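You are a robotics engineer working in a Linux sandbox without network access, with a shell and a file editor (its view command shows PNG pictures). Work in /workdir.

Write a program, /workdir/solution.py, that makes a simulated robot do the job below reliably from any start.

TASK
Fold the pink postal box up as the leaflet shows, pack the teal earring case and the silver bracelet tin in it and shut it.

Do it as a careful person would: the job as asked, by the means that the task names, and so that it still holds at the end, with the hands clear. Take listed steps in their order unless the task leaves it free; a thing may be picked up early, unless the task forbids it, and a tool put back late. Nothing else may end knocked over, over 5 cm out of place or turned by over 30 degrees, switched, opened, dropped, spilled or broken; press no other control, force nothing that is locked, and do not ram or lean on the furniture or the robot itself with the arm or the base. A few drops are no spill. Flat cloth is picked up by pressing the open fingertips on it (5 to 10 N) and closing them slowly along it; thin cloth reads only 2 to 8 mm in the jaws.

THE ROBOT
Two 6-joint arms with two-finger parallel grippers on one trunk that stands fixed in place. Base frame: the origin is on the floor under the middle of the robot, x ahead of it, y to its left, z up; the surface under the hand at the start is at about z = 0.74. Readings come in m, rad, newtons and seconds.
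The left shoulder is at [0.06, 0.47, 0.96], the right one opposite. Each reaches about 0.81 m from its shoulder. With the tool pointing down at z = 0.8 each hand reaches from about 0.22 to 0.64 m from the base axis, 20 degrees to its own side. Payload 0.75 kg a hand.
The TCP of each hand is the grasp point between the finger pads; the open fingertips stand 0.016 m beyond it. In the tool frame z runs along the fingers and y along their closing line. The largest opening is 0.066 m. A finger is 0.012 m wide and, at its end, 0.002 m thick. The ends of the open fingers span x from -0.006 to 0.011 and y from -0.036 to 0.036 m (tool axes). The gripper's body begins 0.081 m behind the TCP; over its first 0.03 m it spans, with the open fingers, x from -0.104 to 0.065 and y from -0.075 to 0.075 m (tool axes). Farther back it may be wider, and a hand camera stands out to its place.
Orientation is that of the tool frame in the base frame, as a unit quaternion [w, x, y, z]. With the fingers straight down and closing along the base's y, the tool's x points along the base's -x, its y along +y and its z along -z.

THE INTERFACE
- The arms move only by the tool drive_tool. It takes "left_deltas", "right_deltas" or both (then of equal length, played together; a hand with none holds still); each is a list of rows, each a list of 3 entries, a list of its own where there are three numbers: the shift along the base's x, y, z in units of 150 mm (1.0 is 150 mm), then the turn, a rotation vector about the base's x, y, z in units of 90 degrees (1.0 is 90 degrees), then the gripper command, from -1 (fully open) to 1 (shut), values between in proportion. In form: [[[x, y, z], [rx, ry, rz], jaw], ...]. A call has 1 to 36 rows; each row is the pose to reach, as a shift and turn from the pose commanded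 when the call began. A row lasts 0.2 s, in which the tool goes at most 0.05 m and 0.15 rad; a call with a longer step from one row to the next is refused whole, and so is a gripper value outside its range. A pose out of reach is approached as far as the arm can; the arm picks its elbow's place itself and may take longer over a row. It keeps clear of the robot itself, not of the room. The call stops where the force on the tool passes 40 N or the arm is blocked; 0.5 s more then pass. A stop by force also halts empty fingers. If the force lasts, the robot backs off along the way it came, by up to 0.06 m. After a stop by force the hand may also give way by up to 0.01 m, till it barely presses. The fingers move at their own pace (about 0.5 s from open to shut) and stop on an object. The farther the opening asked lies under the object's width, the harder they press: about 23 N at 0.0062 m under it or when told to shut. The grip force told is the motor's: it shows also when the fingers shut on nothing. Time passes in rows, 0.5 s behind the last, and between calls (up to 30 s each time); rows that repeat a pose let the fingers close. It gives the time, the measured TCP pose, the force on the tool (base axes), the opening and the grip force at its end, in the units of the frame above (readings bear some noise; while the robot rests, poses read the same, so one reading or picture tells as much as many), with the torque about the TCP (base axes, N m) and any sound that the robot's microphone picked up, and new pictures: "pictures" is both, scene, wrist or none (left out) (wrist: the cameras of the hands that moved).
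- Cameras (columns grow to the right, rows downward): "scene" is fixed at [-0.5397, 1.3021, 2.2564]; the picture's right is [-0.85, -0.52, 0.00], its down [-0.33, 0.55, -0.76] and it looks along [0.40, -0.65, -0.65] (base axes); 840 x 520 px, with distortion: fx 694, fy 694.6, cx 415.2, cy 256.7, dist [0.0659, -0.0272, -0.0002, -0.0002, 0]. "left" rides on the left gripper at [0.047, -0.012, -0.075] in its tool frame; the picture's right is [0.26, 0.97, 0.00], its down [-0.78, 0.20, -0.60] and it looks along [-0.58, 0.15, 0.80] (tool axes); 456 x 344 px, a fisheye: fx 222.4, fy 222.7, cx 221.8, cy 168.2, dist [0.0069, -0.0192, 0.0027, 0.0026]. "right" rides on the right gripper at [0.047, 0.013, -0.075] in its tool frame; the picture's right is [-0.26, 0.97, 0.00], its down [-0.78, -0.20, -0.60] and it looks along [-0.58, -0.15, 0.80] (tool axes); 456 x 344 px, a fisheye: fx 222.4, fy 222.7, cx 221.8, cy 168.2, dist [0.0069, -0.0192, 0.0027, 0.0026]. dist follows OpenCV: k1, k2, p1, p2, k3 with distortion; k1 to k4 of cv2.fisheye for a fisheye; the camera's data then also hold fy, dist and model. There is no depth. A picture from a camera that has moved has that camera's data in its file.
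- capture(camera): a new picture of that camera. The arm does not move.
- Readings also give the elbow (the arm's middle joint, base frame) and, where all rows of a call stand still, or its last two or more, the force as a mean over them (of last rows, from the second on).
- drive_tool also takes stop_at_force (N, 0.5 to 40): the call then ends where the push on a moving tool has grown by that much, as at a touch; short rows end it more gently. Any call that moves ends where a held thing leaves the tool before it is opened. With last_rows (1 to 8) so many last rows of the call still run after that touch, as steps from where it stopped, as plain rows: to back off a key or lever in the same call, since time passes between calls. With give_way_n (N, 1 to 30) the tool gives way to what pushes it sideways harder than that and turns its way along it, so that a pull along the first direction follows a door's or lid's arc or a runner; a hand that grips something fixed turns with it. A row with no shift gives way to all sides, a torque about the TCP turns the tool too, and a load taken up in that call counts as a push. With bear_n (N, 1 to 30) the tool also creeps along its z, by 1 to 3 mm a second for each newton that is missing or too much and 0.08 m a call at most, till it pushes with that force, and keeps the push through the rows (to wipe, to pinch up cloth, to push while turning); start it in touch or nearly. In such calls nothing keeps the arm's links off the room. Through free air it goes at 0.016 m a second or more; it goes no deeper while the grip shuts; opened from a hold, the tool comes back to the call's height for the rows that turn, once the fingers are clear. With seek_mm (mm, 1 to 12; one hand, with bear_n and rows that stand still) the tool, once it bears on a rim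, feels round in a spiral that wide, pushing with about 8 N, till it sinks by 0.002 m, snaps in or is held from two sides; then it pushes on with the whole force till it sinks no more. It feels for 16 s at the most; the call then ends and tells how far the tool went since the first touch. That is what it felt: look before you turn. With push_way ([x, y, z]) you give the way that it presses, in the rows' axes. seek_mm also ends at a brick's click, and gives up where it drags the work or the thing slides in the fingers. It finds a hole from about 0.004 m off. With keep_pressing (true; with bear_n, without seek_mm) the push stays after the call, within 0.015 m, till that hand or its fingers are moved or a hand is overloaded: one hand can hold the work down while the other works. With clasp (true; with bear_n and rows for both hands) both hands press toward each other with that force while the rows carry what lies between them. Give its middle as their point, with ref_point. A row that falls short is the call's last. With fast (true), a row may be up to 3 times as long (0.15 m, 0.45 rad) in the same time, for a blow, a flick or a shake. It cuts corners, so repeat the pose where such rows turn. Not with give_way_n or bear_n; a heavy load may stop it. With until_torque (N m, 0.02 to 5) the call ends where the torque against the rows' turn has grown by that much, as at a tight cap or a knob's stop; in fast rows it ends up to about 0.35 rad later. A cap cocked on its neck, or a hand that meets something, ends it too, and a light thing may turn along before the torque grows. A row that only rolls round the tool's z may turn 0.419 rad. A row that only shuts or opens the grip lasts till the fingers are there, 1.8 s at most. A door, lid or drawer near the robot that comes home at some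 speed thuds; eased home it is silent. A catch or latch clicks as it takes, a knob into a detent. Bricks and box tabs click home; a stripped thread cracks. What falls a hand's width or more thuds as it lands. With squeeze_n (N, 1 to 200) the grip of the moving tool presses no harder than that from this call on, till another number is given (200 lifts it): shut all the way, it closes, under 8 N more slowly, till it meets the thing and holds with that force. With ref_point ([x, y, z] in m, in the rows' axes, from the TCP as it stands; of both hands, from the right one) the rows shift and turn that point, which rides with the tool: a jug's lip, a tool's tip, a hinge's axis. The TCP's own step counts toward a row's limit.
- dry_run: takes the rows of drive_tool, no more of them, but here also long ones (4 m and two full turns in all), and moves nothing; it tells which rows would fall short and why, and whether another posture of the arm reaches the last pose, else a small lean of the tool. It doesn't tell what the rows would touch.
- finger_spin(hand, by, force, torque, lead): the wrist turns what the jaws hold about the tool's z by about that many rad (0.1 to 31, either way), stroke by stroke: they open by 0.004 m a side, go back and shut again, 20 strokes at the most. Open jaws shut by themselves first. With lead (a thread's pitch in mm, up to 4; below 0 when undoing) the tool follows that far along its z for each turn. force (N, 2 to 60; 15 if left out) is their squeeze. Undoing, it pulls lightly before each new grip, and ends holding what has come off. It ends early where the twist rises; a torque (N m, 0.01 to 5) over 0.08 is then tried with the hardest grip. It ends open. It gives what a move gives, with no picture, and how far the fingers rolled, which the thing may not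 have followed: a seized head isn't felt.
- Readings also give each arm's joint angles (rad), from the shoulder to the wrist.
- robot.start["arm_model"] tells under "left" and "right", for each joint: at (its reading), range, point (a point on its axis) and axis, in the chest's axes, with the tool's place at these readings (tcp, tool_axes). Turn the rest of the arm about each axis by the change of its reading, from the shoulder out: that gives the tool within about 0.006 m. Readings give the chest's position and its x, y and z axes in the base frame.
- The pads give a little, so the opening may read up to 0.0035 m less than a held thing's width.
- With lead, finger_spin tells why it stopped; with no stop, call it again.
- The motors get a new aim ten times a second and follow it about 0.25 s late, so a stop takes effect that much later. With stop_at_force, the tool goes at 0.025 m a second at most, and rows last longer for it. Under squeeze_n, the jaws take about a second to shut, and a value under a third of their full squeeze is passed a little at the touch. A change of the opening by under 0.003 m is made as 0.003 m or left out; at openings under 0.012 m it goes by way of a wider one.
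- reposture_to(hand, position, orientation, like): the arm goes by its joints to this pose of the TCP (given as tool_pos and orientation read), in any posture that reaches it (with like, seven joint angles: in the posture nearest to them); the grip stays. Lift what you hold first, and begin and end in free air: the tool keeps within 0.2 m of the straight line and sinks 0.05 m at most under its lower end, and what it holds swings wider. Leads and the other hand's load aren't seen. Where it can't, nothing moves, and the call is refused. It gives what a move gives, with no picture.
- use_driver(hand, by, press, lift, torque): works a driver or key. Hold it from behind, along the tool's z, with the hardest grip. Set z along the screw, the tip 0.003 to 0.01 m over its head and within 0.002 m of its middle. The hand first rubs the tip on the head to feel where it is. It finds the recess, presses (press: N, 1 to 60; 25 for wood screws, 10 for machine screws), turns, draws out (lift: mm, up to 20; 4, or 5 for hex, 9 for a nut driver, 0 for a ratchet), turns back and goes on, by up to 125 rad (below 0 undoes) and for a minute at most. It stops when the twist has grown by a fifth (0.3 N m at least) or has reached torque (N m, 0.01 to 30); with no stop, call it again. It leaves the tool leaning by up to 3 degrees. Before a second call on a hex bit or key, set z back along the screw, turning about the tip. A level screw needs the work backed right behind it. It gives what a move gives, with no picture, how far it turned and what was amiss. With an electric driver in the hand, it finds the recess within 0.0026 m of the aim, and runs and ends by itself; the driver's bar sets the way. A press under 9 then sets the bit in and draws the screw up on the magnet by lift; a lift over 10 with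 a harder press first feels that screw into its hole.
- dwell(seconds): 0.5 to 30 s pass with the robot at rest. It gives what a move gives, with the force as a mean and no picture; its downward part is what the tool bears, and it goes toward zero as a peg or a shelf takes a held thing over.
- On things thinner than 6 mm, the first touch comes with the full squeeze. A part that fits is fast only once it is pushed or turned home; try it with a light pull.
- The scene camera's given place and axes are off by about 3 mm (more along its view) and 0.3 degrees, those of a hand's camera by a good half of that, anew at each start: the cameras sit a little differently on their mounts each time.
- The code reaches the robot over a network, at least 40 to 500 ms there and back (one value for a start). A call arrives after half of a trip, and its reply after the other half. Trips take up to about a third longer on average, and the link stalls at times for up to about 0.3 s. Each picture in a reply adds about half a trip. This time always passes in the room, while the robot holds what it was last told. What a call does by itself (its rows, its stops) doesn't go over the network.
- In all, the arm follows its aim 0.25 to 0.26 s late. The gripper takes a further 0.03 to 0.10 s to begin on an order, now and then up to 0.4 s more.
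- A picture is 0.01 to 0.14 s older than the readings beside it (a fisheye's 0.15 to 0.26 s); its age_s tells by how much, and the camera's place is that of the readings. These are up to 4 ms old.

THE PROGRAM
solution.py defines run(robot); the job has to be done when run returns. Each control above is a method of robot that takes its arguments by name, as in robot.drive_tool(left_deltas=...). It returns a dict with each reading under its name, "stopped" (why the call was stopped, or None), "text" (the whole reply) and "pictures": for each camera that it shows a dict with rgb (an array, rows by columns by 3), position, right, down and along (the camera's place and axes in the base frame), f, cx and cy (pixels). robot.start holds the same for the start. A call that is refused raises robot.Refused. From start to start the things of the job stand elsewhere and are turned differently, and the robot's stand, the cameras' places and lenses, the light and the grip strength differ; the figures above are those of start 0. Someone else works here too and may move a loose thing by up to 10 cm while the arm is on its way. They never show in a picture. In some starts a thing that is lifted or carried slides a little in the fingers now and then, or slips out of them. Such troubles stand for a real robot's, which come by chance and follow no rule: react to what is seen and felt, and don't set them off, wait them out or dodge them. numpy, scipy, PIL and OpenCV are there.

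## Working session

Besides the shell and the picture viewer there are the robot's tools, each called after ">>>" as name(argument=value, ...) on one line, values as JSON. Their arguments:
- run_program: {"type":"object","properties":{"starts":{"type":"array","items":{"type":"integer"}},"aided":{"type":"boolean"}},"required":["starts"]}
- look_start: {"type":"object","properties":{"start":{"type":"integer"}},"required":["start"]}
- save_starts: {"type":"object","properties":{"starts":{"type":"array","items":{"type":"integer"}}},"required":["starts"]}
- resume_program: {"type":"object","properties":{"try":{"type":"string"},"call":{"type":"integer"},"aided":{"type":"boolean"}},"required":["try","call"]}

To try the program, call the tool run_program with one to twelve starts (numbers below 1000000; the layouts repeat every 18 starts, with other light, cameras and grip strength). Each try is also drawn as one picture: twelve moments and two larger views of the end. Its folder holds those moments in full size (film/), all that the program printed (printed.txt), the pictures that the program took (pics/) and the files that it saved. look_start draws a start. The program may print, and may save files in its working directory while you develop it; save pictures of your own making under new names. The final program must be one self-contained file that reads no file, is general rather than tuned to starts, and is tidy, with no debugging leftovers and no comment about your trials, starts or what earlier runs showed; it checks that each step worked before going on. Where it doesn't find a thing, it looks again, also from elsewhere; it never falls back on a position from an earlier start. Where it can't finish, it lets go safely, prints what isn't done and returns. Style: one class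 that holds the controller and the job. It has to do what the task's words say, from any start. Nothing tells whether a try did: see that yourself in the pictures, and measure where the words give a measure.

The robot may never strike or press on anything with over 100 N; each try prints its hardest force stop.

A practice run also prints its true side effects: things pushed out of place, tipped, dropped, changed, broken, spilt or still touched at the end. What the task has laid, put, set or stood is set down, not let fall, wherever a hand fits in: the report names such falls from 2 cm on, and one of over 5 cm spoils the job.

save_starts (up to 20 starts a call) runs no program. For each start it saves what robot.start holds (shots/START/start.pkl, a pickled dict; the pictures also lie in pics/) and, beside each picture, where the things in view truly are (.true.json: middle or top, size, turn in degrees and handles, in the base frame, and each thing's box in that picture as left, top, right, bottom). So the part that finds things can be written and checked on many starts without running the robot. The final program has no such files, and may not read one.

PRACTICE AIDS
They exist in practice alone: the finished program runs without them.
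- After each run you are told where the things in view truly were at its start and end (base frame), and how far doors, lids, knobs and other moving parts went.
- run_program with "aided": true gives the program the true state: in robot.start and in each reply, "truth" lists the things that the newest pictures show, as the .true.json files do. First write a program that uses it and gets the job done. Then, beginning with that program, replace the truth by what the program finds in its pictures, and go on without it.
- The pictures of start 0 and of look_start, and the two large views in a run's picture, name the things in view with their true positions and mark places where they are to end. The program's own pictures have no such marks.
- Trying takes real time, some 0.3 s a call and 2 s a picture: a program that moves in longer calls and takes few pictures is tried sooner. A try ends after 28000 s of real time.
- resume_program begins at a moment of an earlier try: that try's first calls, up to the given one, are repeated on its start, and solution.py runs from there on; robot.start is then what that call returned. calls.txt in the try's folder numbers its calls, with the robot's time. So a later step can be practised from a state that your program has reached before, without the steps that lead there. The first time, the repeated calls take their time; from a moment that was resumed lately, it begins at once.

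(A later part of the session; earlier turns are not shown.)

```bash
cd /workdir; cat src/b_arm.py src/c_plan.py
```

```text
class BoxPacker:
    def __init__(self, robot):
        self.robot, self.now = robot, robot.start
        chest, model = np.array(self.now['chest position']), robot.start['arm_model']
        self.shoulder = {h: chest + model[h]['point'][1] for h in HANDS}
        self.limits = np.array(model['right']['range'])[JOINTS]
        self.mount = {h: inv(self.reading(h)) @ camera_pose(self.now['pictures'][h]) for h in HANDS}
        self.cmd = {h: self.reading(h) for h in HANDS}       # pose last sent to the robot
        self.aim = {h: self.joints(h) for h in HANDS}        # joint angles that it was meant to give
        self.width = {h: OPEN for h in HANDS}
        self.push = {h: np.zeros(3) for h in HANDS}
        self.bias = {h: np.zeros(6) for h in HANDS}
        self.lag = {h: np.zeros(6) for h in HANDS}
        self.calib = {h: np.zeros(20) for h in HANDS}        # joint offsets, sag, arm's foot, camera's seat
        self.held = {h: False for h in HANDS}                # whether a hand holds the box down
        self.load, self.clicks = None, 0
        self.sightings, self.lens, self.blocks, self.desk, self.pad = [], {}, {}, None, None
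        self.items, self.packed = {}, {}                     # poses in the base frame; in the box frame once packed
        self.box, self.angles = None, {name: 0. for name in LINKS}
        self.loose = {}                                      # creases worked since they were seen: least and most angle
        self.peaks = {}                                      # how far creases were bent over

    # ---------------------------------------------------------------- kinematics

    def call(self, name, **args):
        try:
            reply = getattr(self.robot, name)(**args)
        except self.robot.Refused as refusal:
            raise Stuck(f'refused: {refusal}') from None
        if 'left_tool_pos' in reply:
            self.now = reply
        self.clicks += sum(line.count('click') for line in reply['text'].splitlines() if 'heard' in line)
        return reply

    def reading(self, h):
        q = self.now[h + '_orientation']
        return pose(self.now[h + '_tool_pos'], Rotation.from_quat([*q[1:], q[0]]).as_matrix())

    def joints(self, h):
        return np.array(self.now[h + '_joint angles'])[JOINTS]

    def fk(self, h, q):
        s = SIDE[h]
        Rz = rot(EZ * s * q[0])
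        a, b = q[1] + BEND, q[1] + q[2]
        wrist = Rz @ [UPPER * np.sin(a) + FORE * np.sin(b), 0, UPPER * np.cos(a) + FORE * np.cos(b)]
        R = Rz @ rot(EY * b) @ rot(EZ * s * q[3]) @ rot(EY * q[4]) @ rot(EZ * s * q[5])
        return pose(self.shoulder[h] + wrist + HAND * R[:, 2], R)

    def ik(self, h, T):
        """Joint angles for an array of poses; the elbow stops at straight where they are too far."""
        w = T[..., :3, 3] - HAND * T[..., :3, 2] - self.shoulder[h]
        c = np.clip(((w * w).sum(-1) - UPPER ** 2 - FORE ** 2) / (2 * UPPER * FORE), -1, 1)
        elbow = np.arccos(c)
        a = np.arctan2(np.hypot(w[..., 0], w[..., 1]), w[..., 2]) - np.arctan2(FORE * np.sin(elbow), UPPER + FORE * c)
        yaw = np.arctan2(w[..., 1], w[..., 0])
        cy, sy, cb, sb = np.cos(yaw), np.sin(yaw), np.cos(a + elbow), np.sin(a + elbow)
        forearm = np.stack([cy * cb, sy * cb, -sb, -sy, cy, 0 * cy, cy * sb, sy * sb, cb], -1)
        W = forearm.reshape(yaw.shape + (3, 3)) @ T[..., :3, :3]
        s = SIDE[h]
        return np.stack([s * yaw, a - BEND, elbow + BEND, s * np.arctan2(W[..., 1, 2], W[..., 0, 2]),
                         np.arccos(np.clip(W[..., 2, 2], -1, 1)), s * np.arctan2(W[..., 2, 1], -W[..., 2, 0])], -1)

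    def jacobian(self, h, q):
        """Motion of the fingertips per joint, a row each."""
        tip = apply(self.fk(h, q), EZ * TIP)
        return np.array([apply(self.fk(h, q + 1e-4 * e), EZ * TIP) - tip for e in np.eye(6)]) / 1e-4

    def true_pose(self, h, q, c=None):
        c = self.calib[h] if c is None else c
        reach = UPPER * np.sin(q[1] + BEND) + FORE * np.sin(q[1] + q[2])
        sag = np.array([0, c[6] * (reach - .5), c[7] * (np.sin(q[1] + q[2]) - .8), 0, 0, 0])
        S = pose(self.shoulder[h])
        return S @ nudge(c[8:14]) @ inv(S) @ self.fk(h, q + c[:6] + sag)

    def tool(self, h):
        """Where the tool truly is now."""
        q = self.joints(h)
        return shifted(self.true_pose(h, q), gap(self.reading(h), self.fk(h, q)))

    def solve(self, h, T):
        """Joint readings at which the tool truly is at T."""
        q = self.ik(h, T)
        for _ in range(2):
            q = self.ik(h, shifted(T, gap(self.fk(h, q), self.true_pose(h, q))))
        return q

    @staticmethod
    def sag(q):
        """The command beyond q that bears the arm's weight."""
        b = q[1] + q[2]
        hand = np.sin(b) * np.cos(q[4]) + np.cos(b) * np.sin(q[4]) * np.cos(q[3])
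        shoulder = .042 * UPPER * np.sin(q[1] + BEND) + .0135 * np.sin(b) + .004 * hand
        return -np.array([0, shoulder, .0095 * np.sin(b) + .002 * hand, 0, .004 * hand, 0])

    # ---------------------------------------------------------------- motion

    def rows_for(self, h, steps):
        """Commands that lead through steps of (joints, opening, push) in spite of sag and friction."""
        rows, last = [], self.cmd[h]
        for i, (q, width, push) in enumerate(steps):
            step = q - self.aim[h]
            share = np.clip(np.abs(step) / .002, 0, 1)
            self.lag[h] = self.lag[h] * (1 - share) + share * np.sign(step) * BAND
            resting = i == len(steps) - 1 and i > 1 and steps[i - 2][0] is q
            load = self.jacobian(h, q) @ push / STIFF if push.any() else 0
            T = self.fk(h, q + self.lag[h] * (not resting) + self.sag(q) + self.bias[h] + load)
            d = gap(T, last)
            n = int(max(np.linalg.norm(d[:3]) / .049, np.linalg.norm(d[3:]) / .147)) + 1
            rows += [(shifted(last, d * j / n), width) for j in range(1, n + 1)]
            last, self.aim[h], self.push[h] = T, q, push
        return rows

    def send(self, tracks, **options):
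        """One call that plays rows of (commanded pose, opening)."""
        for h, rows in tracks.items():
            deltas = [(gap(T, self.cmd[h]), width) for T, width in rows]
            options[h + '_deltas'] = [[(d[:3] / .15).tolist(), (d[3:] / (np.pi / 2)).tolist(),
                                       float(np.clip(1 - 2 * width / OPEN, -1, 1))] for d, width in deltas]
            self.cmd[h], self.width[h] = rows[-1]
        reply = self.call('drive_tool', **options)
        if reply['stopped']:
            self.cmd = {h: self.reading(h) for h in HANDS}
        return reply

    def play(self, tracks, **options):
        """Drive one or both arms through their steps."""
        tracks = {h: self.rows_for(h, steps) for h, steps in tracks.items()}
        while True:
            n = min(36, max(map(len, tracks.values())))
            before, last = dict(self.cmd), all(len(rows) <= n for rows in tracks.values())
            reply = self.send({h: (rows + rows[-1:] * n)[:n] for h, rows in tracks.items()}, **(options if last else {}))
            stopped = reply['stopped'] or ''
            if 'left the tool' in stopped and not self.load:
                row = int(re.search(r'row (\d+)', stopped)[1])
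                for h in HANDS:
                    self.command(h, tracks[h][min(row, len(tracks[h])) - 1][0] if h in tracks else before[h])
                tracks = {h: rows[row:] or rows[-1:] for h, rows in tracks.items()}
            elif stopped or 'short' in reply['text']:
                raise Stuck(stopped or 'the arm fell short')
            elif last:
                return reply
            else:
                tracks = {h: rows[n:] or rows[-1:] for h, rows in tracks.items()}

    def line(self, h, ways, speed):
        """Steps along straight lines through ways of (true pose, opening, push)."""
        steps, last = [], (self.true_pose(h, self.aim[h]), self.width[h], self.push[h])
        for T, width, push in ways:
            d = gap(T, last[0])
            n = int(max(np.linalg.norm(d[:3]) / (speed * .2), np.linalg.norm(d[3:]) / min(.12, speed * 2),
                        abs(width - last[1]) / (speed * .4))) + 1
            for t in np.arange(1, n + 1) / n:
                steps.append((self.solve(h, shifted(last[0], d * t)), last[1] + t * (width - last[1]),
                              last[2] + t * (push - last[2])))
            last = T, width, push
        return steps

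    def follow(self, h, ways, speed=.08, rest=2, **options):
        steps = self.line(h, ways, speed)
        return self.play({h: steps + steps[-1:] * rest}, **options)

    def move(self, h, T, speed=.08, width=None, push=(0, 0, 0), **options):
        return self.follow(h, [(T, self.width[h] if width is None else width, np.array(push, float))], speed, **options)

    def swing(self, h, postures, width=None):
        """Steps through postures by the joints."""
        qs = [self.aim[h]]
        for q in postures:
            q0 = qs[-1]
            n = int((np.abs(q - q0) / [.12, .12, .12, .14, .14, .2]).max()) + 2
            qs += [q0 + (q - q0) * (1 - np.cos(np.pi * i / n)) / 2 for i in range(1, n + 1)]
        steps = [(q, self.width[h] if width is None else width, np.zeros(3)) for q in qs[1:]]
        return steps + steps[-1:] * 2

    def command(self, h, T):
        """Go to a commanded pose by the robot's own means, which makes that command known."""
        x = Rotation.from_matrix(T[:3, :3]).as_quat()
        self.cmd[h] = T
        self.call('reposture_to', hand=h, position=T[:3, 3].tolist(), orientation=[x[3], *x[:3]],
                  like=np.insert(self.ik(h, T), 2, 0).tolist())

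    def sync(self, h, q):
        self.aim[h], self.lag[h], self.bias[h], self.push[h] = q, np.zeros(6), np.zeros(6), np.zeros(3)
        self.command(h, self.fk(h, q + self.sag(q)))

    def settle(self, h, tol=1 * MM, tries=2):
        """In free air: correct what the arm is still off its aim."""
        q = self.aim[h]
        for _ in range(tries):
            if np.linalg.norm(gap(self.fk(h, q), self.reading(h))[:3]) < tol:
                break
            at = self.ik(h, self.reading(h))
            self.bias[h] = np.clip(self.bias[h] + (q - at) * np.abs(self.lag[h] / BAND), -.02, .02)
            self.aim[h] = at
            self.play({h: [(q, self.width[h], np.zeros(3))] * 3})
        if np.linalg.norm(gap(self.fk(h, q), self.reading(h))[:3]) > 8 * MM:
            raise Stuck('the hand does not get to its place')


    # ---------------------------------------------------------------- planning

    def balls(self, h, T, width):
        """Middles and radii of the balls that stand for hand and forearm at an array of poses."""
        hand, q = hand_balls(T, width), self.ik(h, T)
        yaw, a = SIDE[h] * q[..., 0], q[..., 1] + BEND
        elbow = self.shoulder[h] + UPPER * np.stack([np.cos(yaw) * np.sin(a), np.sin(yaw) * np.sin(a), np.cos(a)], -1)
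        wrist = hand[..., -1:, :]
        forearm = wrist + np.array([[.18], [.36], [.55]]) * (elbow[..., None, :] - wrist)
        return np.concatenate([hand, forearm], -2), np.r_[BALLS[:, 3], .04, .04, .04]

    def room_clearance(self, P, r):
        """Least distance of the balls from the robot's platform and the things that stand about."""
        d = box_distance(P, np.array([-1, -.62, .785]), np.array([.18, .62, .835])) - .012
        for T, low, high in self.blocks.values():
            d = np.minimum(d, box_distance(apply(inv(T), P), low, high))
        return (d - r).min(-1)

    def off_desk(self, P):
        """How far points lie outside the part of the desk that things were seen to stand on."""
        return np.maximum(0, (P[..., :2] @ self.desk[:, :2].T + self.desk[:, 2]).max(-1))

    def posture_cost(self, q):
        """Zero for easy postures; grows toward full stretch, a straight wrist and the joints' ends."""
        room = (np.minimum(q - self.limits[:, 0], self.limits[:, 1] - q) * [1, 2.5, 1, 1, 1, 1]).min(-1)
        return (np.maximum(0, .95 - q[..., 2]) / .3) ** 4 + (np.maximum(0, .7 - q[..., 4]) / .2) ** 4 \
            + (np.maximum(0, .35 - room) / .15) ** 4

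    def task(self, paths, costs, widths, states, touching):
        """Of N paths of K poses (box frame), those that keep clear of the card in its K states.
        Balls nearer to the tip than 'touching' may meet it."""
        far, picks = BALLS[:, 2] < TIP - touching, np.arange(len(paths))
        P, card = hand_balls(paths, widths)[..., far, :], np.ones(len(paths))
        for k, state in enumerate(states):
            card = np.minimum(card, card_clearance(P[picks, k % len(widths)], BALLS[far, 3], {**self.angles, **state}))
            total = costs[picks] + (np.maximum(0, .006 - card) / .005) ** 2
            picks, card, total = (a[total < total.min() + 6] for a in (picks, card, total))
        return Task(paths[picks], total, widths, picks)

    def holds(self, spots, states=({},)):
        """Ways to press the shut fingers on flat card at spots (x, y in mm, cost)."""
        grid = np.array(list(product(range(len(spots)), (10, 22, 34, 44, 54), range(0, 360, 20), range(0, 360, 45))))
        spot = np.array(spots, float)[grid[:, 0]]
        R = turn(EZ, grid[:, 2]) @ turn(-EY, grid[:, 1]) @ DOWN @ turn(EZ, grid[:, 3])
        T = by_tip(np.c_[spot[:, :2] * MM, np.full(len(spot), CARD)], R)
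        return self.task(T[:, None], spot[:, 2] + (grid[:, 1] / 55) ** 2, np.zeros(1), states, .012)

    def stretch(self, h, box, task):
        q = self.ik(h, box @ task.paths)
        return task.costs + self.posture_cost(q).max(1) + 100 * (np.abs(np.diff(q, axis=1)) > 2).any((1, 2))

    def ranked(self, h, box, task):
        """The task's paths that suit hand h, best first, and their costs."""
        cost = self.stretch(h, box, task)
        i = np.argsort(cost)[:900]
        room = self.room_clearance(*self.balls(h, box @ task.paths[i], task.widths)).min(1)
        cost = cost[i] + (np.maximum(0, .02 - room) / .01) ** 2
        return i[np.argsort(cost)], np.sort(cost)

    def crowding(self, h, T, widths, g, U, width):
        """Cost of hand h's N paths against hand g's M poses."""
        (A, ra), (B, rb) = self.balls(h, T, widths), self.balls(g, U, width)
        return (np.maximum(0, .035 - apart(A.reshape(len(A), -1, 3), np.tile(ra, A.shape[1]), B, rb)) / .01) ** 2

    def choose(self, box, task, partner=None, coupling=None):
        """The best hand and path for a task, with the other hand's path for its part in it."""
        plans = []
        for h in task.hands:
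            top, cost = (a[:40] for a in self.ranked(h, box, task))
            if partner is None or cost[0] > 20:
                plans.append(Plan(cost[0], h, top[0], 0))
                continue
            fair, other = (np.r_[a[:40], a[40:700:6]] for a in self.ranked(OTHER[h], box, partner))
            total = cost[:, None] + other + (0 if coupling is None else coupling[top][:, fair]) \
                + self.crowding(h, box @ task.paths[top], task.widths, OTHER[h], box @ partner.paths[fair, -1], partner.widths[-1])
            i, j = np.unravel_index(np.argmin(total), total.shape)
            plans.append(Plan(total[i, j], h, top[i], fair[j]))
        return min(plans)

    def places(self, task, partner):
        """Where the box can be slid to, as steps (x, y, yaw), and what it costs to do the task there."""
        turns = np.radians(np.arange(-72, 73, 12)) if self.handles() else [0.]
        steps = np.array(list(product(np.arange(-.18, .19, .02), np.arange(-.3, .31, .03), turns)))
        rim = np.concatenate([apply(f, o) for f, o in zip(panel_frames(self.angles).values(), FINE_OUTLINES)])[::2]
        borne = np.array([[0, 0, 0], [0, .06, 0]] + [apply(t.paths[0, 0], EZ * TIP) for t in [partner] if t])
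        cost = 1.5 + np.hypot(*steps[:, :2].T) / .2 + np.abs(steps[:, 2]) / 1.2
        cost += (self.off_desk(apply(slid(self.box, steps), borne)) / np.where(borne[:, 2] < .01, .012, 1)).max(1) ** 2
        steps, cost = steps[cost < 6], cost[cost < 6]
        least = min(.015, self.room_clearance(apply(self.box, rim), 0) - .002)
        for share in (1, .7, .4, .15):
            clear = self.room_clearance(apply(slid(self.box, steps * share), rim), 0) > (.015 if share == 1 else least)
            steps, cost = steps[clear], cost[clear]
        return steps, cost

    def better_place(self, limit, task, partner, coupling):
        """A step of the box after which the task costs less than the limit, the step counted."""
        steps, way = self.places(task, partner)
        boxes, best = slid(self.box, steps), None
        few = [Task(t.paths[i], t.costs[i], t.widths, i) for t in (task, partner) if t
               for i in [np.arange(len(t.costs))[::len(t.costs) // (250 // len(t.widths)) + 1]]]
        guess = np.array([min(sum(self.stretch(g, box, t).min() for g, t in zip((h, OTHER[h]), few)) for h in task.hands) for box in boxes])
        excess = np.zeros(len(steps))
        for _ in range(min(20, len(steps))):
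            i = np.argmin(guess + way + excess)
            if guess[i] + way[i] + excess[i] > limit + .5:
                break
            cost = self.choose(boxes[i], task, partner, coupling).cost
            if cost + way[i] < limit and self.choose(self.box, self.carrying(steps[i])).cost < 6:
                limit, best = cost + way[i], steps[i]
            excess = np.maximum(excess, min(cost - guess[i], 6) * np.exp(-(((steps - steps[i]) / [.05, .07, .3]) ** 2).sum(1)))
            excess[i] = np.inf
        return best

    def arrange(self, task, partner=None, coupling=None):
        """Plan a task; first slide the box to where the hands get at it well."""
        plan = self.choose(self.box, task, partner, coupling)
        for _ in range(4):
            step = self.better_place(min(plan.cost, 14), task, partner, coupling) if plan.cost > 3 else None
            if step is None:
                break
            self.slide(step)
            plan = self.choose(self.box, task, partner, coupling)
        self.note('plan', plan)
        if plan.cost > 12:
            raise Stuck('no way for the hands to get at the box')
        return plan

    def route(self, h, goal, width=None):
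        """Steps through free air to a posture, round the box and the other arm."""
        here, widest, g = self.aim[h], max(self.width[h], width or 0), OTHER[h]
        B, rb = self.balls(g, self.true_pose(g, self.aim[g])[None], self.width[g])

        def drawn(q, up, back):
            A = self.fk(h, q)
            return self.ik(h, pose(A[:3, 3] + EZ * up + back * unit((self.shoulder[h] - A[:3, 3]) * [1, 1, 0]), A[:3, :3]))

        best = (np.inf,)
        for extra, via in enumerate([[]] + [[drawn(here, *d), drawn(goal, *d)] for d in ((.05, .03), (.1, .12), (.16, .05))]
                                    + [[drawn(here, .1, .03), PARK, drawn(goal, .1, .03)]]):
            steps = self.swing(h, via + [goal], width)
            qs = np.array([step[0] for step in steps])
            P, r = self.balls(h, np.array([self.true_pose(h, q) for q in qs]), widest)
            d = np.array([self.room_clearance(P, r), card_clearance(apply(inv(self.box), P), r, self.angles) - .03 * bool(self.load),
                          apart(P, r, B, rb)[:, 0] - .01])
            lack = np.minimum(np.minimum(d[:, 0], d[:, -1]), .025) - d.min(1)
            cost = .2 * extra + (max(0, lack.max()) / .008) ** 2 + 10 * (qs[:, 4].min() < .35)
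            if cost < best[0]:
                best = cost, steps
            if best[0] < .2 * extra + .2:
                break
        self.note('route', best[0])
        return best[1]

    def travel(self, h, T, width=None, **options):
        self.let_go(h)
        g = OTHER[h]
        if not self.push[g].any() and self.crowding(h, T[None, None], self.width[h], g, self.tool(g)[None], self.width[g])[0, 0] > .3:
            self.park(g)
        return self.play({h: self.route(h, self.solve(h, T), width)}, **options)

    def park(self, h):
        self.let_go(h)
        if np.abs(self.aim[h] - PARK).max() > .1:
            self.play({h: self.route(h, PARK)})

    def let_go(self, h):
        if self.held[h]:
            self.held[h] = False
            T = self.true_pose(h, self.aim[h])
            self.follow(h, [(raised(T, up), 0., np.zeros(3)) for up in (.002, .012, .08)], rest=0)

    def hold(self, h, U, force):
        """Press the box on the table with the shut fingers, at a pose in the box frame."""
        self.travel(h, raised(self.box @ U, .08), 0., pictures='wrist')
        self.look(h)
        T = self.box @ U
        self.move(h, raised(T, .008))
        self.settle(h, 2 * MM)
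        self.follow(h, [(T, 0., np.zeros(3))] * 2 + [(T, 0., -force * EZ)], .03, 3)
        self.held[h] = True
```

```bash
cd /workdir; cat src/d_fold.py src/f_job.py src/z_run.py
```

```text
    # ---------------------------------------------------------------- folding

    def run_stroke(self, h, ways, speed=.06, rest=2):
        """Follow ways of (pose, opening, push) that are given in the box frame."""
        return self.follow(h, [(self.box @ T, width, self.box[:3, :3] @ push) for T, width, push in ways], speed, rest)

    def run_strokes(self, ways):
        """Both hands go to a way each, in step."""
        self.play({h: [(self.solve(h, self.box @ T), width, self.box[:3, :3] @ push)] * 2 for h, (T, width, push) in ways.items()})

    def stroke_task(self, stroke, ways, states, touching):
        return self.task(np.stack([way[0] for way in ways], 1), stroke.costs, np.array([way[1] for way in ways]), states, touching)

    def begin(self, stroke, marks, states, touching, spots, force=22, askew=0.):
        """Plan a stroke, hold the box down with one hand, and bring the other over the first mark."""
        task, holds = self.stroke_task(stroke, [mark() for mark in marks], states, touching), self.holds(spots, states)
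        along = apply(inv(stroke.frame) @ holds.paths[:, 0], EZ * TIP)[:, 0, 1] / MM
        plan = self.arrange(task, holds, askew * (np.float32(along - stroke.grid[task.picks, :1]) / 35) ** 2)
        h, stroke.pick = plan.hand, task.picks[plan.path]
        self.note('stroke', stroke.grid[stroke.pick], holds.paths[plan.other, 0])
        self.hold(OTHER[h], holds.paths[plan.other, 0], force)
        T, width, _ = marks[0]()
        self.travel(h, self.box @ raised(T, .07), width, pictures='wrist')
        self.look(h)
        return h

    def peak(self, name, angle, goal, first):
        """How far to bend a crease over: a second time by as much more as it sprang back too far."""
        return self.peaks[name] + np.clip((goal - angle) / .65, 0, 18) if name in self.peaks else first

    def handles(self):
        """The walls that the box can be taken by."""
        return ['front'] if self.angles['inner'] > 80 else [name for name in ('side+', 'side-') if self.angles[name] > 70]

    def carrying(self, step):
        """Ways to slide the box by a step: by a wall that stands or, while it is flat, under a fingertip."""
        strokes = {wall: Stroke(CREASES[wall], (-30, 0, 30), (0, 10, -10)) for wall in self.handles()}
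        ways = [stroke.at(-3.4 if wall == 'front' else 35 / np.tan(np.radians(self.angles[wall])), 42, finger=0, depth=16)[0]
                for wall, stroke in strokes.items()]
        grips = self.task(np.concatenate(ways)[:, None], np.concatenate([stroke.costs for stroke in strokes.values()]),
                          np.array([.04]), [{}], .06) if ways else self.holds([(0, 30, 0)])
        moves = inv(slid(self.box)) @ slid(self.box, np.outer(np.linspace(0, 1, 5), step))
        return grips._replace(paths=moves @ grips.paths, widths=np.resize(grips.widths, 5))

    def slide(self, step):
        task = self.carrying(step)
        plan = self.choose(self.box, task)
        h, path = plan.hand, task.paths[plan.path]
        self.note('slide', plan, step)
        self.park(OTHER[h])
        if self.handles():
            self.travel(h, self.box @ raised(path[0], .06), .04, pictures='wrist')
            self.look(h)
            self.move(h, self.box @ path[0])
            self.settle(h, 2 * MM)
            self.move(h, self.box @ path[0], .1, 0., rest=4)
            path = raised(self.box @ path, .002)
            self.follow(h, [(T, 0., np.zeros(3)) for T in path], .07)
            self.box = slid(self.box, step)
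            self.follow(h, [(T, .04, np.zeros(3)) for T in (path[-1], path[-1], raised(path[-1], .07))], .1)
        else:
            self.hold(h, path[0], 10)
            self.follow(h, [(T, 0., -10 * EZ) for T in self.box @ path], .05)
            self.box = slid(self.box, step)
        self.inspect(.012)

    def tip(self, h, stroke):
        """Where the working fingertip is, in mm out from the stroke's crease and up."""
        T = inv(self.box @ stroke.frame) @ self.tool(h)
        return (T[:3, 3] - by_tip(np.zeros(3), T[:3, :3], stroke.y)[:3, 3])[::2] / MM

    def lift_edge(self, h, stroke, edge, peak):
        """Slide a fingertip off the edge of flat card, push on that edge and take it up by friction."""
        stroke.offset = np.zeros(2)
        self.run_stroke(h, [stroke.at(edge - 8, 12)])
        self.settle(h)
        self.run_stroke(h, [stroke.at(edge - 8, 1.5), stroke.at(edge - 8, 0, push=(0, -10))], .03, 3)
        top = self.tip(h, stroke)[1]
        for out in np.arange(edge, edge + 16, 2.):
            self.run_stroke(h, [stroke.at(out, top - 1.5, push=(2, -10))], .02, 1)
            level = self.tip(h, stroke)[1]
            if level < top - 1.6:
                break
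        stroke.offset[1] = level + 1.5
        down = 4
        for _ in range(3):
            self.run_stroke(h, [stroke.at(edge, -1.5, push=(-7, -down))], .01, 3)
            out, up = self.tip(h, stroke)
            if up < level + .7 and out < edge + 3:
                break
            down += 3 if up > level + .7 else -3
        stroke.offset[0] = np.clip(out + 1 - edge, -4, 4)
        self.run_stroke(h, [stroke.at(edge, -1.5, push=(-7, 0))]
                        + [stroke.arc(a, edge, 7 + a / 25, lower=1.5) for a in np.linspace(4, peak, 9)], .04, 0)
        self.show('lift', h, stroke.y)
        self.run_stroke(h, [stroke.arc(peak, edge + 20), stroke.arc(20, edge + 24)])

    def fold_flap(self, names, stations, spots, goal, first, press):
        """Fold a flap over so far that it springs back to the goal; it may bend at two creases that lie close."""
        frame = CREASES[names[0]].copy()
        frame[:3, 3] = np.mean([CREASES[name][:3, 3] for name in names], 0)
        length = (OUTLINES[names[-1]][:, 0].max() + np.linalg.norm((CREASES[names[-1]] - frame)[:3, 3])) / MM

        def bent():
            return sum(self.angles[name] for name in names)

        stroke, peak = Stroke(frame, stations, (10, 17, 3)), self.peak(names[0], bent(), goal, first)
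        angles = np.maximum([0, 45, 90, (90 + peak) / 2, peak], bent() - 22)
        h = self.begin(stroke, [lambda a=a: stroke.arc(a, length - 12 * (a > angles[0])) for a in angles],
                       [{names[0]: max(a, bent())} for a in angles], .08, spots, askew=len(stations) > 1)
        for _ in range(4):
            if bent() < 12:
                self.loose[names[0]], self.angles[names[0]] = (0, 35), 22.
                self.lift_edge(h, stroke, length, 50 + 10 * (len(names) - 1))
                self.look(h)
        if bent() < 12:
            raise Stuck('the flap does not come up')
        low = max(bent() - 22, 3)
        self.loose.update({name: (0, 110) for name in names})
        self.loose.update({name: (-45, 0) for name in LINKS if PANELS[name][0] == names[0] and 'ear' in name})
        self.run_stroke(h, [stroke.arc(low, length + 12)])
        self.run_stroke(h, [stroke.arc(low, length - 4), stroke.arc(low + 9, length - 13), stroke.arc(low + 27, length - 16)], .04, 0)
        over = [stroke.arc(a, length - 12) for a in np.linspace(max(50, low + 30), peak, 8)]
        for _ in range(2 if press else 1):
            self.run_stroke(h, over + [stroke.arc(peak, length - 12, along=press)], .08, 8)
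            self.show('over', h, stroke.y)
            self.run_stroke(h, over[::-1], .12, 0)
        self.peaks[names[0]], self.angles[names[0]] = peak, goal
        self.run_stroke(h, [stroke.arc(50, length + 20), stroke.arc(70, length + 60)], .1, 0)

    def fold_ear(self, name, goal, first):
        """Grip an ear from above and turn it about its crease till it lies on its side wall."""
        stroke = Stroke(panel_frames({**self.angles, name: 0})[name], (0,), (0,), (-24, -16, -8, 0, 8, 16))
        up = np.sign(stroke.frame[2, 1])

        def grip(angle, width=0., height=0.):
            _, _, lean, flip = stroke.grid[stroke.pick].T
            R = turn(EZ, up * lean) @ turn(EX, 90 * up) @ turn(EZ, 90 + 90 * flip)
            T = pose(np.array([40, up * (8 + height), 0]) * MM - R @ np.array([4.5 * MM, 0, TIP]), R)
            return stroke.frame @ pose(R=turn(-EY, angle)) @ T, width * MM, np.zeros(3)

        start = self.angles[name]
        peak = self.peak(name, start, goal, first)
        marks = np.linspace(start, peak, 6)
        h = self.begin(stroke, [lambda a=a: grip(a, 36 * (a == start)) for a in marks], [{name: a} for a in marks], .06,
                       [(x, y, 0) for x in (-50, -25, 0, 25, 50) for y in (-30, 0, 30)], 16)
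        self.loose[name] = (start, 110)
        self.run_stroke(h, [grip(start, 36, 30), grip(start, 36)], .1)
        self.settle(h, 2 * MM)
        self.run_stroke(h, [grip(start)], .1, 4)
        self.show('grip', h)
        over = [grip(a) for a in np.linspace(start, peak, 12)]
        self.run_stroke(h, over[:7], .1, 0)
        for _ in range(2):
            self.run_stroke(h, over[7:], .1, 10)
            self.show('over', h)
            self.run_stroke(h, over[:6:-1], .1, 0)
        self.peaks[name], self.angles[name] = peak, goal
        self.run_stroke(h, [grip(goal + 4), grip(goal + 4, 20), grip(goal + 4, 20, 60)], .1, 0)

    def raise_front(self):
        """Grip the standing inner wall and pull the front wall up by it."""
        stroke = Stroke(CREASES['front'], (-15, 0, 15), (0, 8, -8))

        def grip(front, width=0., up=0.):
            return stroke.at(58 * np.cos(np.radians(front)) + 2, 58 * np.sin(np.radians(front)) + 55 + up,
                             width=width, finger=0, depth=16)

        h = self.begin(stroke, [lambda: grip(0, OPEN / MM), lambda: grip(45), lambda: grip(88)],
                       [{'front': a, 'top': 90 - a, 'inner': 0} for a in (0, 45, 88)], .06, FLOOR_BACK)
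        self.loose.update(front=(0, 70), top=(30, 100))
        self.run_stroke(h, [grip(0, OPEN / MM)], .1)
        self.run_stroke(h, [grip(0)], .1, 4)
        self.show('grip', h)
        self.run_stroke(h, [grip(a, 0, -a / 30) for a in np.linspace(0, 97, 9)], .06, 4)
        self.show('up', h)
        self.run_stroke(h, [grip(75), grip(60), grip(50)], .08, 0)
        self.run_stroke(h, [grip(50, 20), grip(50, 20, 40)], .1, 0)
        self.angles.update(front=48., top=62.)

    def lock_front(self):
        """Push the front wall upright, roll the inner wall over the ears and pinch its tabs into their slots."""
        stroke = Stroke(CREASES['front'], (-15, 0, 15), (0,))

        roll = [(115, 30, 45, 56), (52, 29, 45, 58), (42, 31, 45, 52), (33, 36, 45, 46), (18, 45, 42, 48), (2, 47, 35, 54),
                (3, 46, 19, 56), (4, 38, 8, 56), (4, 28, 2, 52), (3, 17, 0, 42), (2, 10, 0, 32), (2, 10, 0, 26)]
        marks = [lambda p=p: stroke.at(*p) for p in roll[:1] + roll[1::2]]
        states = [{}] + [{'front': f, 'top': t, 'inner': i} for f, t, i in ((55, 70, 6), (60, 80, 6), (90, 70, 6), (90, 90, 15), (90, 90, 60), (90, 90, 75))]
        h = self.begin(stroke, marks, states, .085, FLOOR_BACK)
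        self.loose.update(front=(45, 90), inner=(10, 90), top=(60, 100))
        for p in roll:
            self.run_stroke(h, [stroke.at(*p)], .05, 1)
            self.show('roll', h, stroke.y)
        for _ in range(2):
            self.run_stroke(h, [stroke.at(4, 5, 0, 28)], .05)
            self.settle(h)
            self.run_stroke(h, [stroke.at(-3.4, 5, 0, 0)], .05, 5)
            self.show('pinch', h)
        self.run_stroke(h, [stroke.at(14, 20, 0, 35), stroke.at(14, 110, 0, 35)], .08, 0)
        self.angles.update({name: 90. for name in ('front', 'top', 'inner', 'front ear+', 'front ear-')})

    def raise_back(self):
        """Grip the lid's flap and pull the back wall upright by it."""
        stroke = Stroke(CREASES['back'], (-20, 0, 20), (0,), (-25, -12, 0, 12, 25))
        flap = self.angles['flap']

        def grip(back, width=0., up=0.):
            a, bent = np.radians(back), flap + 15 - back / 2
            return stroke.at(171.3 * np.cos(a), 171.3 * np.sin(a), 90 - back - bent, width, finger=0, depth=-16 - up)

        marks = (0, 30, 55, 78)
        h = self.begin(stroke, [lambda a=a: grip(a, 50 * (a == 0)) for a in marks], [{'back': a} for a in marks], .08,
                       [(x, y, 0) for x in (-30, 0, 30) for y in (-10, 10)], 16)
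        self.loose.update(back=(0, 50), lid=(0, 20), flap=(30, 70))
        self.run_stroke(h, [grip(0, 50, 45), grip(0, 50)], .1)
        self.settle(h, 2 * MM)
        self.run_stroke(h, [grip(0)], .1, 4)
        self.run_stroke(h, [grip(a) for a in np.linspace(0, 80, 12)], .08, 8)
        self.show('up', h)
        self.run_stroke(h, [grip(a) for a in np.linspace(70, 38, 4)], .08, 0)
        self.run_stroke(h, [grip(38, 30), grip(38, 30, 60)], .1, 0)
        self.angles['back'] = 28.

    # ---------------------------------------------------------------- the job

    def recover(self):
        """After a stop: make the commands known again and draw both hands back from the card."""
        for h in HANDS:
            self.held[h] = False
            self.sync(h, self.ik(h, self.reading(h)))
        for h in sorted(HANDS, key=lambda h: -self.tool(h)[2, 3]):
            T = self.tool(h)
            if self.load and self.load.hand == h:
                self.put_back()
            elif T[2, 3] < TABLE + .2:
                width = max(self.now[h + '_grip_width'], .015)
                self.follow(h, [(U, width, np.zeros(3)) for U in (T, T, raised(T @ pose(-.04 * EZ), .01), raised(T @ pose(-.06 * EZ), .06))])

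    def attempt(self, what, action):
        """Whether an action ran to its end; if not, the hands are free again."""
        try:
            action()
            return True
        except Stuck as trouble:
            print(f'{what}: {trouble}')
        for _ in range(3):
            try:
                self.recover()
                return False
            except Stuck as trouble:
                print(f'drawing back: {trouble}')
        raise Stuck('the hands do not come free')

    def achieve(self, what, done, action, tries=5):
        """Do a step, and do it again until it is seen to have worked."""
        for _ in range(tries):
            if done():
                return
            self.note('step', what)
            self.attempt(what, action)
            if not any(self.attempt('looking at the box', self.inspect) for _ in range(3)):
                raise Stuck('the box cannot be made out')
        if not done():
            raise Stuck(f'{what} did not work')

    def steps(self):
        """The leaflet's steps: what is to be done, the test of it, and the action."""
        def reaches(least, *names):
            return lambda: sum(self.angles[name] for name in names) >= least

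        far = sorted(((1, '+'), (-1, '-')), key=lambda side: -side[0] * self.box[0, 0])
        for k, mark in far:
            spots = [(-k * x, y, 0) for x in (5, 30, 55) for y in (-40, -20, 0, 20, 40)]
            yield 'raising a side', reaches(84, 'side' + mark), \
                partial(self.fold_flap, ['side' + mark], (-40, -20, 0, 20, 40), spots, 88, 156, 6)
        for (_, mark), (ear, least, goal, first) in product(far[::-1], (('back ear', 84, 91, 169), ('front ear', 78, 85, 159))):
            yield 'turning an ear in', reaches(least, ear + mark), partial(self.fold_ear, ear + mark, goal, first)
        yield 'creasing the inner wall', reaches(80, 'top', 'inner'), \
            partial(self.fold_flap, ['top', 'inner'], (-8, 0, 8), FLOOR_BACK, 92, 165, 6)
        yield 'raising the front wall', reaches(35, 'front'), self.raise_front
        yield 'locking the inner wall', lambda: reaches(255, 'front', 'top', 'inner')() and self.angles['front'] > 84, self.lock_front
        for k, mark in far:
            spots = [(-k * x, y, 0) for x in (-10, 20, 50) for y in (140, 160, 180, 200, 220)]
            yield 'raising a wing', reaches(88, 'wing' + mark), partial(self.fold_flap, ['wing' + mark], [20 * k], spots, 96, 160, 4)
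        spots = [(x, y, 0) for x in (-30, 0, 30) for y in (135, 150, 165)]
        yield 'raising the flap', reaches(42, 'flap'), partial(self.fold_flap, ['flap'], (-30, -15, 0, 15, 30), spots, 52, 105, 0)
        yield 'raising the back wall', reaches(15, 'back'), self.raise_back
        for name in ITEMS:
            yield 'packing the ' + name, partial(self.packed.__contains__, name), partial(self.pack, name)
        yield 'shutting the lid', lambda: reaches(170, 'back', 'lid')() and self.angles['flap'] > 75, self.shut

    def work(self):
        undone = [('finding the blank',), ('folding, packing and shutting the box',)]
        try:
            self.survey()
            undone = list(self.steps())
            while undone:
                self.achieve(*undone[0])
                del undone[0]
            print('The box is folded, packed and shut.')
        except Stuck as trouble:
            print(f'Given up: {trouble}. Not done:', ', '.join(step[0] for step in undone))
        for clear in [self.recover] * bool(undone) + [partial(self.park, h) for h in HANDS]:
            try:
                clear()
            except Stuck as trouble:
                print(f'drawing back: {trouble}')


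def run(robot):
    BoxPacker(robot).work()
```

```bash
cd /workdir; cat src/e_look.py
```

```text
    # ---------------------------------------------------------------- seeing

    def camera(self, h, q, c=None):
        c = self.calib[h] if c is None else c
        return self.true_pose(h, q, c) @ self.mount[h] @ nudge(c[14:])

    def view(self, h):
        """What hand h's camera shows now, with the robot masked out."""
        pic = (self.now.get('pictures') or {}).get(h) or self.call('capture', camera=h)['pictures'][h]
        q, g = self.ik(h, camera_pose(pic) @ inv(self.mount[h])), OTHER[h]
        view = View(pic, self.camera(h, q), h, q)
        fingers = [apply(self.true_pose(h, q), (FINGER + EY * self.now[h + '_grip_width'] / 2) * [1, k, 1]) for k in (1, -1)]
        view.hide_robot(fingers, *self.balls(g, self.tool(g), self.now[g + '_grip_width']))
        return view

    def match_box(self, views, middle, span, yaws, cell):
        pieces = [apply(f, o) for f, o in zip(panel_frames(self.angles).values(), FINE_OUTLINES)]
        return match(views, [(lambda view: view.card, TABLE, pieces)], middle, span, yaws, cell, .03,
                     views[0].T[:3, 3] - [*middle, TABLE])

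    def match_near(self, view, span, turns):
        return self.match_box([view], self.box[:2, 3], span, heading(self.box) + np.radians(np.linspace(-turns, turns, 17)), .004)[0]

    @staticmethod
    def match_leaflet(views):
        """The leaflet is known by its rows of pink drawings and its foot, whose middle is its place."""
        rows = ((.045, (-.1, .1), .07), (.135, (-.15, -.05, .05, .15), .055), (.215, (-.15, -.05, .05, .15), .055))
        layers = [(lambda view: view.card, TABLE + v * np.cos(LEAFLET_LEAN),
                   [oblong(u, v * np.sin(LEAFLET_LEAN), size, .035) for u in us]) for v, us, size in rows]
        layers.append((lambda view: -2 * view.wood, TABLE, [oblong(0, .03, LEAFLET[0], .06)]))
        return match(views, layers, (.55, 0), (.4, .65), np.radians(np.arange(-180, 0, 3)), .007, .025)

    @staticmethod
    def match_pad(views):
        layers = [(quality, TABLE + PAD[2], [oblong(0, 0, *PAD[:2])])
                  for quality in (lambda view: np.where(view.dark, 1, -view.wood), lambda view: view.teal)]
        return match(views, layers, (.55, 0), (.33, .65), np.radians(np.arange(0, 180, 4)), .005, .025)

    def survey(self):
        """Find the blank, the leaflet and the pad, and learn the arms' errors from views of the blank."""
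        for h in HANDS:
            T = self.reading(h)
            self.sync(h, self.ik(h, raised(T, max(0, 1.08 - T[2, 3]))))
        views = []
        for gazes in (((.3, .22, 20, 28), (.28, .19, 0, 0), (.3, .42, -25, 20), (.3, .42, 0, 0)),
                      ((.36, .45, 40, 10), (.4, .3, -50, 0), (.22, .25, -10, -8), (.3, .42, -10, 35))):
            for x, y, yaw, tilt in gazes:
                aims = {h: pose((x, -SIDE[h] * y, 1.1), turn(EZ, -SIDE[h] * yaw) @ turn(-EY, tilt) @ DOWN) for h in HANDS}
                self.play({h: self.swing(h, [self.ik(h, T)], OPEN) for h, T in aims.items()}, pictures='wrist')
                views += [self.view(h) for h in HANDS]
            self.box, contrast = self.match_box(views, (.45, 0), (.3, .55), np.radians(np.arange(0, 360, 5)), .008)
            if contrast > .5 and self.match_pad(views)[1] > .25 and self.match_leaflet(views)[1] > .25:
                break
        if contrast < .3:
            raise Stuck('the blank is not to be seen')
        self.calibrate([sighting for view in views for sighting in self.sight(view, .006)])
        self.mark_out(views, .035)
        for view in views[-2:]:
            self.lens[view.hand], view.cover = view, view.hidden
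        self.study()
        self.mark_out(views, .008)

    def mark_out(self, views, margin):
        """Note what the hands and the box must keep off, and what is known to be desk."""
        for view in views:
            view.T = self.camera(view.hand, view.q)
        (self.pad, _), (leaflet, contrast) = self.match_pad(views), self.match_leaflet(views)
        self.note('marks', self.pad, _, leaflet, contrast)
        self.blocks['pad'] = self.pad, -np.r_[PAD[:2], 0] / 2 - margin / 2, np.r_[PAD[:2], .054] / 2 + margin / 2
        corners = [apply(self.box, oblong(0, 0, .19, .14)), apply(self.box, np.outer((-.13, .17), EY)), apply(self.pad, oblong(0, 0, *PAD[:2]))]
        if contrast > .2:
            half = LEAFLET[0] / 2
            self.blocks['leaflet'] = leaflet @ pose(R=rot(-EX * LEAFLET_LEAN)), \
                np.array([-half, 0, 0]) - margin, np.array([half, .17, LEAFLET[1]]) + margin
            corners.append(apply(leaflet, oblong(0, .05, 2 * half, .1)))
        self.desk = ConvexHull(np.concatenate(corners)[:, :2]).equations

    def viewpoints(self, target, distances):
        """Hand poses (box frame) whose camera has the target in the clear part of its picture."""
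        tilt, azimuth, roll, distance = np.array(list(product((5, 20, 35, 50), range(0, 360, 30), range(0, 360, 30), distances))).T
        R = turn(EZ, azimuth) @ turn(EY, tilt) @ DOWN @ turn(EZ, roll)
        T = pose(target - R @ unit([-.35, 0, 1]) * distance[:, None], R)
        return self.task(np.stack([T, raised(T, -.03)], 1), np.zeros(len(T)), np.full(2, OPEN), [{}, {}], 0)

    def study(self):
        """Calibrate on close views of the flat blank from postures that differ much; it must lie still meanwhile."""
        for _ in range(3):
            sightings, spots = [], self.viewpoints(np.array([0, .03, 0]), (.13, .16, .2))
            for h in HANDS:
                self.park(OTHER[h])
                i, cost = self.ranked(h, self.box, spots)
                poses = self.box @ spots.paths[i[cost < cost[0] + 1], 0]
                q, chosen = self.ik(h, poses) * [2, 2, 2, 1, 1, .5], [0]
                for _ in range(6):
                    chosen.append(np.linalg.norm(q[:, None] - q[chosen], axis=2).min(1).argmax())
                for k in sorted(chosen, key=lambda k: q[k, 5]):
                    self.travel(h, poses[k], OPEN, pictures='wrist')
                    sightings += self.sight(self.view(h), .004)
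            if sightings:
                view, seen, _ = max(sightings[:4], key=lambda sighting: np.linalg.det(sighting[2]))
                self.travel(view.hand, self.true_pose(view.hand, view.q), OPEN, pictures='wrist')
                again = self.sight(self.view(view.hand), .004)
                shift = [gap(v.T @ inv(s), view.T @ inv(seen))[:2] for v, s, _ in again]
                self.note('still', shift, [s[0].hand[0] for s in sightings])
                if again and np.linalg.norm(shift) < .005:
                    return self.calibrate(sightings)
            for h in HANDS:
                self.park(h)
            self.box = self.match_box([self.view(h) for h in HANDS], self.box[:2, 3], .15,
                                      heading(self.box) + np.radians(np.arange(-45, 46, 3)), .006)[0]
        raise Stuck('the blank cannot be measured')

    def sight(self, view, off):
        """Where the flat blank shows a view's camera to have stood (box frame), and the weight of that."""
        doubt = np.r_[[1e-5] * (len(NAMES) + 2), [off] * 3, [6 * off] * 3]
        fit = max((fit_box([view], box, self.angles, doubt) for box in (self.box, self.match_near(view, .05, 9))),
                  key=lambda fit: fit.score)
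        self.note('sight', view, fit)
        if fit.share < .6 or fit.count < 40:
            return []
        seen = inv(fit.box) @ fit.cameras[0]
        floor = np.array([.0007] * 3 + [.002] * 3) * max(1, seen[2, 3] / .25) ** 2
        spread = np.linalg.inv(fit.info[-6:, -6:] - .99 * np.diag(doubt[-6:] ** -2)) + np.diag(floor ** 2)
        return [(view, seen, np.linalg.inv(np.linalg.cholesky(spread)))]

    def calibrate(self, sightings):
        """Fit the errors of both arms, and the blank's place, to the sightings of this and of earlier places."""
        self.sightings.append((self.box, sightings))
        scale = np.r_[CALIB_DOUBT, CALIB_DOUBT, [.05, .05, .2] * len(self.sightings)]

        def unpack(x):
            steps = (x * scale)[40:].reshape(-1, 3)
            return dict(zip(HANDS, (x * scale)[:40].reshape(2, 20))), [slid(box, s) for (box, _), s in zip(self.sightings, steps)]

        def errors(x):
            calib, boxes = unpack(x)
            return np.concatenate([x] + [weight @ gap(self.camera(view.hand, view.q, calib[view.hand]), box @ seen)
                                         for box, (_, group) in zip(boxes, self.sightings) for view, seen, weight in group])

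        fit = least_squares(errors, np.zeros(len(scale)), loss='soft_l1', f_scale=2, max_nfev=12)
        self.calib, boxes = unpack(fit.x)
        self.box = boxes[-1]
        self.note('calib', fit.fun[len(scale):])

    def doubt(self, slack, loose, views=0):
        """How far the box's place, its angles and the cameras may be off."""
        angles = [12 if name in loose else 2 if self.angles[name] else .01 for name in NAMES[1:]]
        return np.r_[slack, slack, 6 * slack, np.radians(angles), ([.0015] * 3 + [.007] * 3) * views]

    @staticmethod
    def try_angles(views, best, name, low, high, doubt):
        for guess in np.linspace(low, high, int((high - low) / 20) + 2):
            if abs(guess - best.angles[name]) > 12:
                best = max(best, fit_box(views, best.box, {**best.angles, name: guess}, doubt), key=lambda fit: fit.score)
        return best

    def estimate(self, views, box, slack, wary=False):
        """The box's pose and angles that fit the views best. Loose creases are tried over their whole range;
        so are, if wary, those that move a panel whose edges do not show where they should."""
        doubt = self.doubt(slack, self.loose, len(views))
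        best = fit_box(views, box, self.angles, doubt)
        for name, (low, high) in self.loose.items():
            best = self.try_angles(views, best, name, low, high, doubt)
        for name in NAMES[1:] * (wary and best.share > .5):
            moved = [panel for panel in best.misfits if name in lineage(panel)]
            if moved:
                fit = self.try_angles(views, best, name, -30 * ('ear' in name), 100, self.doubt(slack, [name, *moved, *self.loose], len(views)))
                self.note('wary', name, round(fit.score - best.score), round(fit.angles[name]))
                best = fit if fit.score > best.score + 12 else best
        rolled = best.angles['top'] + best.angles['inner']       # two creases too close to be told apart
        best.angles.update(top=min(rolled, 90), inner=max(rolled - 90, 0))
        return best

    def look(self, h, slack=.004):
        """Take the box's pose as hand h sees it; that cancels what is left of the arm's error."""
        view = self.view(h)
        fit = self.estimate([view], self.box, slack)
        self.note('look', [view], fit)
        if fit.share < .45 and fit.count > 10 * fit.share:
            raise Stuck('the box is not where it was')
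        self.box = view.T @ inv(fit.cameras[0]) @ fit.box
        self.angles.update({name: fit.angles[name] for name in self.loose})

    def overlook(self, distances, hands):
        """Views of the hands from where the box's place and its loose creases show best."""
        frames, known = box_frames(self.box, self.angles), np.diag(self.doubt(.002, self.loose) ** -2.)
        middles = {name: apply(f, o.mean(0)) for name, f, o in zip(NAMES, frames, FINE_OUTLINES)}
        spots = self.viewpoints(apply(inv(self.box), np.mean([middles[name] for name in ['floor', *self.loose]], 0)), distances)
        for h in hands:
            self.let_go(h)
        order = sorted(hands, key=lambda h: self.tool(h)[2, 3])
        for h in order:
            i, cost = (a[:500:8] for a in self.ranked(h, self.box, spots))
            poses, infos = self.box @ spots.paths[i, 0], []
            if h == order[-1]:
                cost = cost + 4 * self.crowding(h, poses[:, None], OPEN, OTHER[h], self.tool(OTHER[h])[None], OPEN)[:, 0]
            for T in poses:
                *_, ends, J, _ = self.lens[h].slopes(frames, T @ self.mount[h])
                infos.append(known + (J.T * np.where(ends, .1, .03)) @ J)
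            k = np.argmax(np.linalg.slogdet(infos)[1] - 3 * cost - .4 * np.abs(self.ik(h, poses) - self.aim[h]).max(1))
            self.travel(h, poses[k], OPEN)
            known = infos[k]
        return [self.view(h) for h in hands]

    def inspect(self, slack=.008, hands=HANDS):
        """Measure the box's place and angles afresh; look again from farther off where it does not show as thought."""
        for distances in ((.16, .21), (.26, .31), (.2, .36)):
            views = self.overlook(distances, hands)
            fit = self.estimate(views, self.box, slack, True)
            if fit.share < .7:
                fit = max([fit] + [self.estimate(views, self.match_near(view, .13, 40), .01) for view in views],
                          key=lambda fit: fit.score)
            self.note('inspect', views, fit)
            if fit.share > .4:
                self.box, self.angles = fit.box, {name: a if abs(a) > 2.5 else 0. for name, a in fit.angles.items()}
            if fit.share > .6:
                self.loose = {}
                return
        raise Stuck('the box cannot be made out')
```

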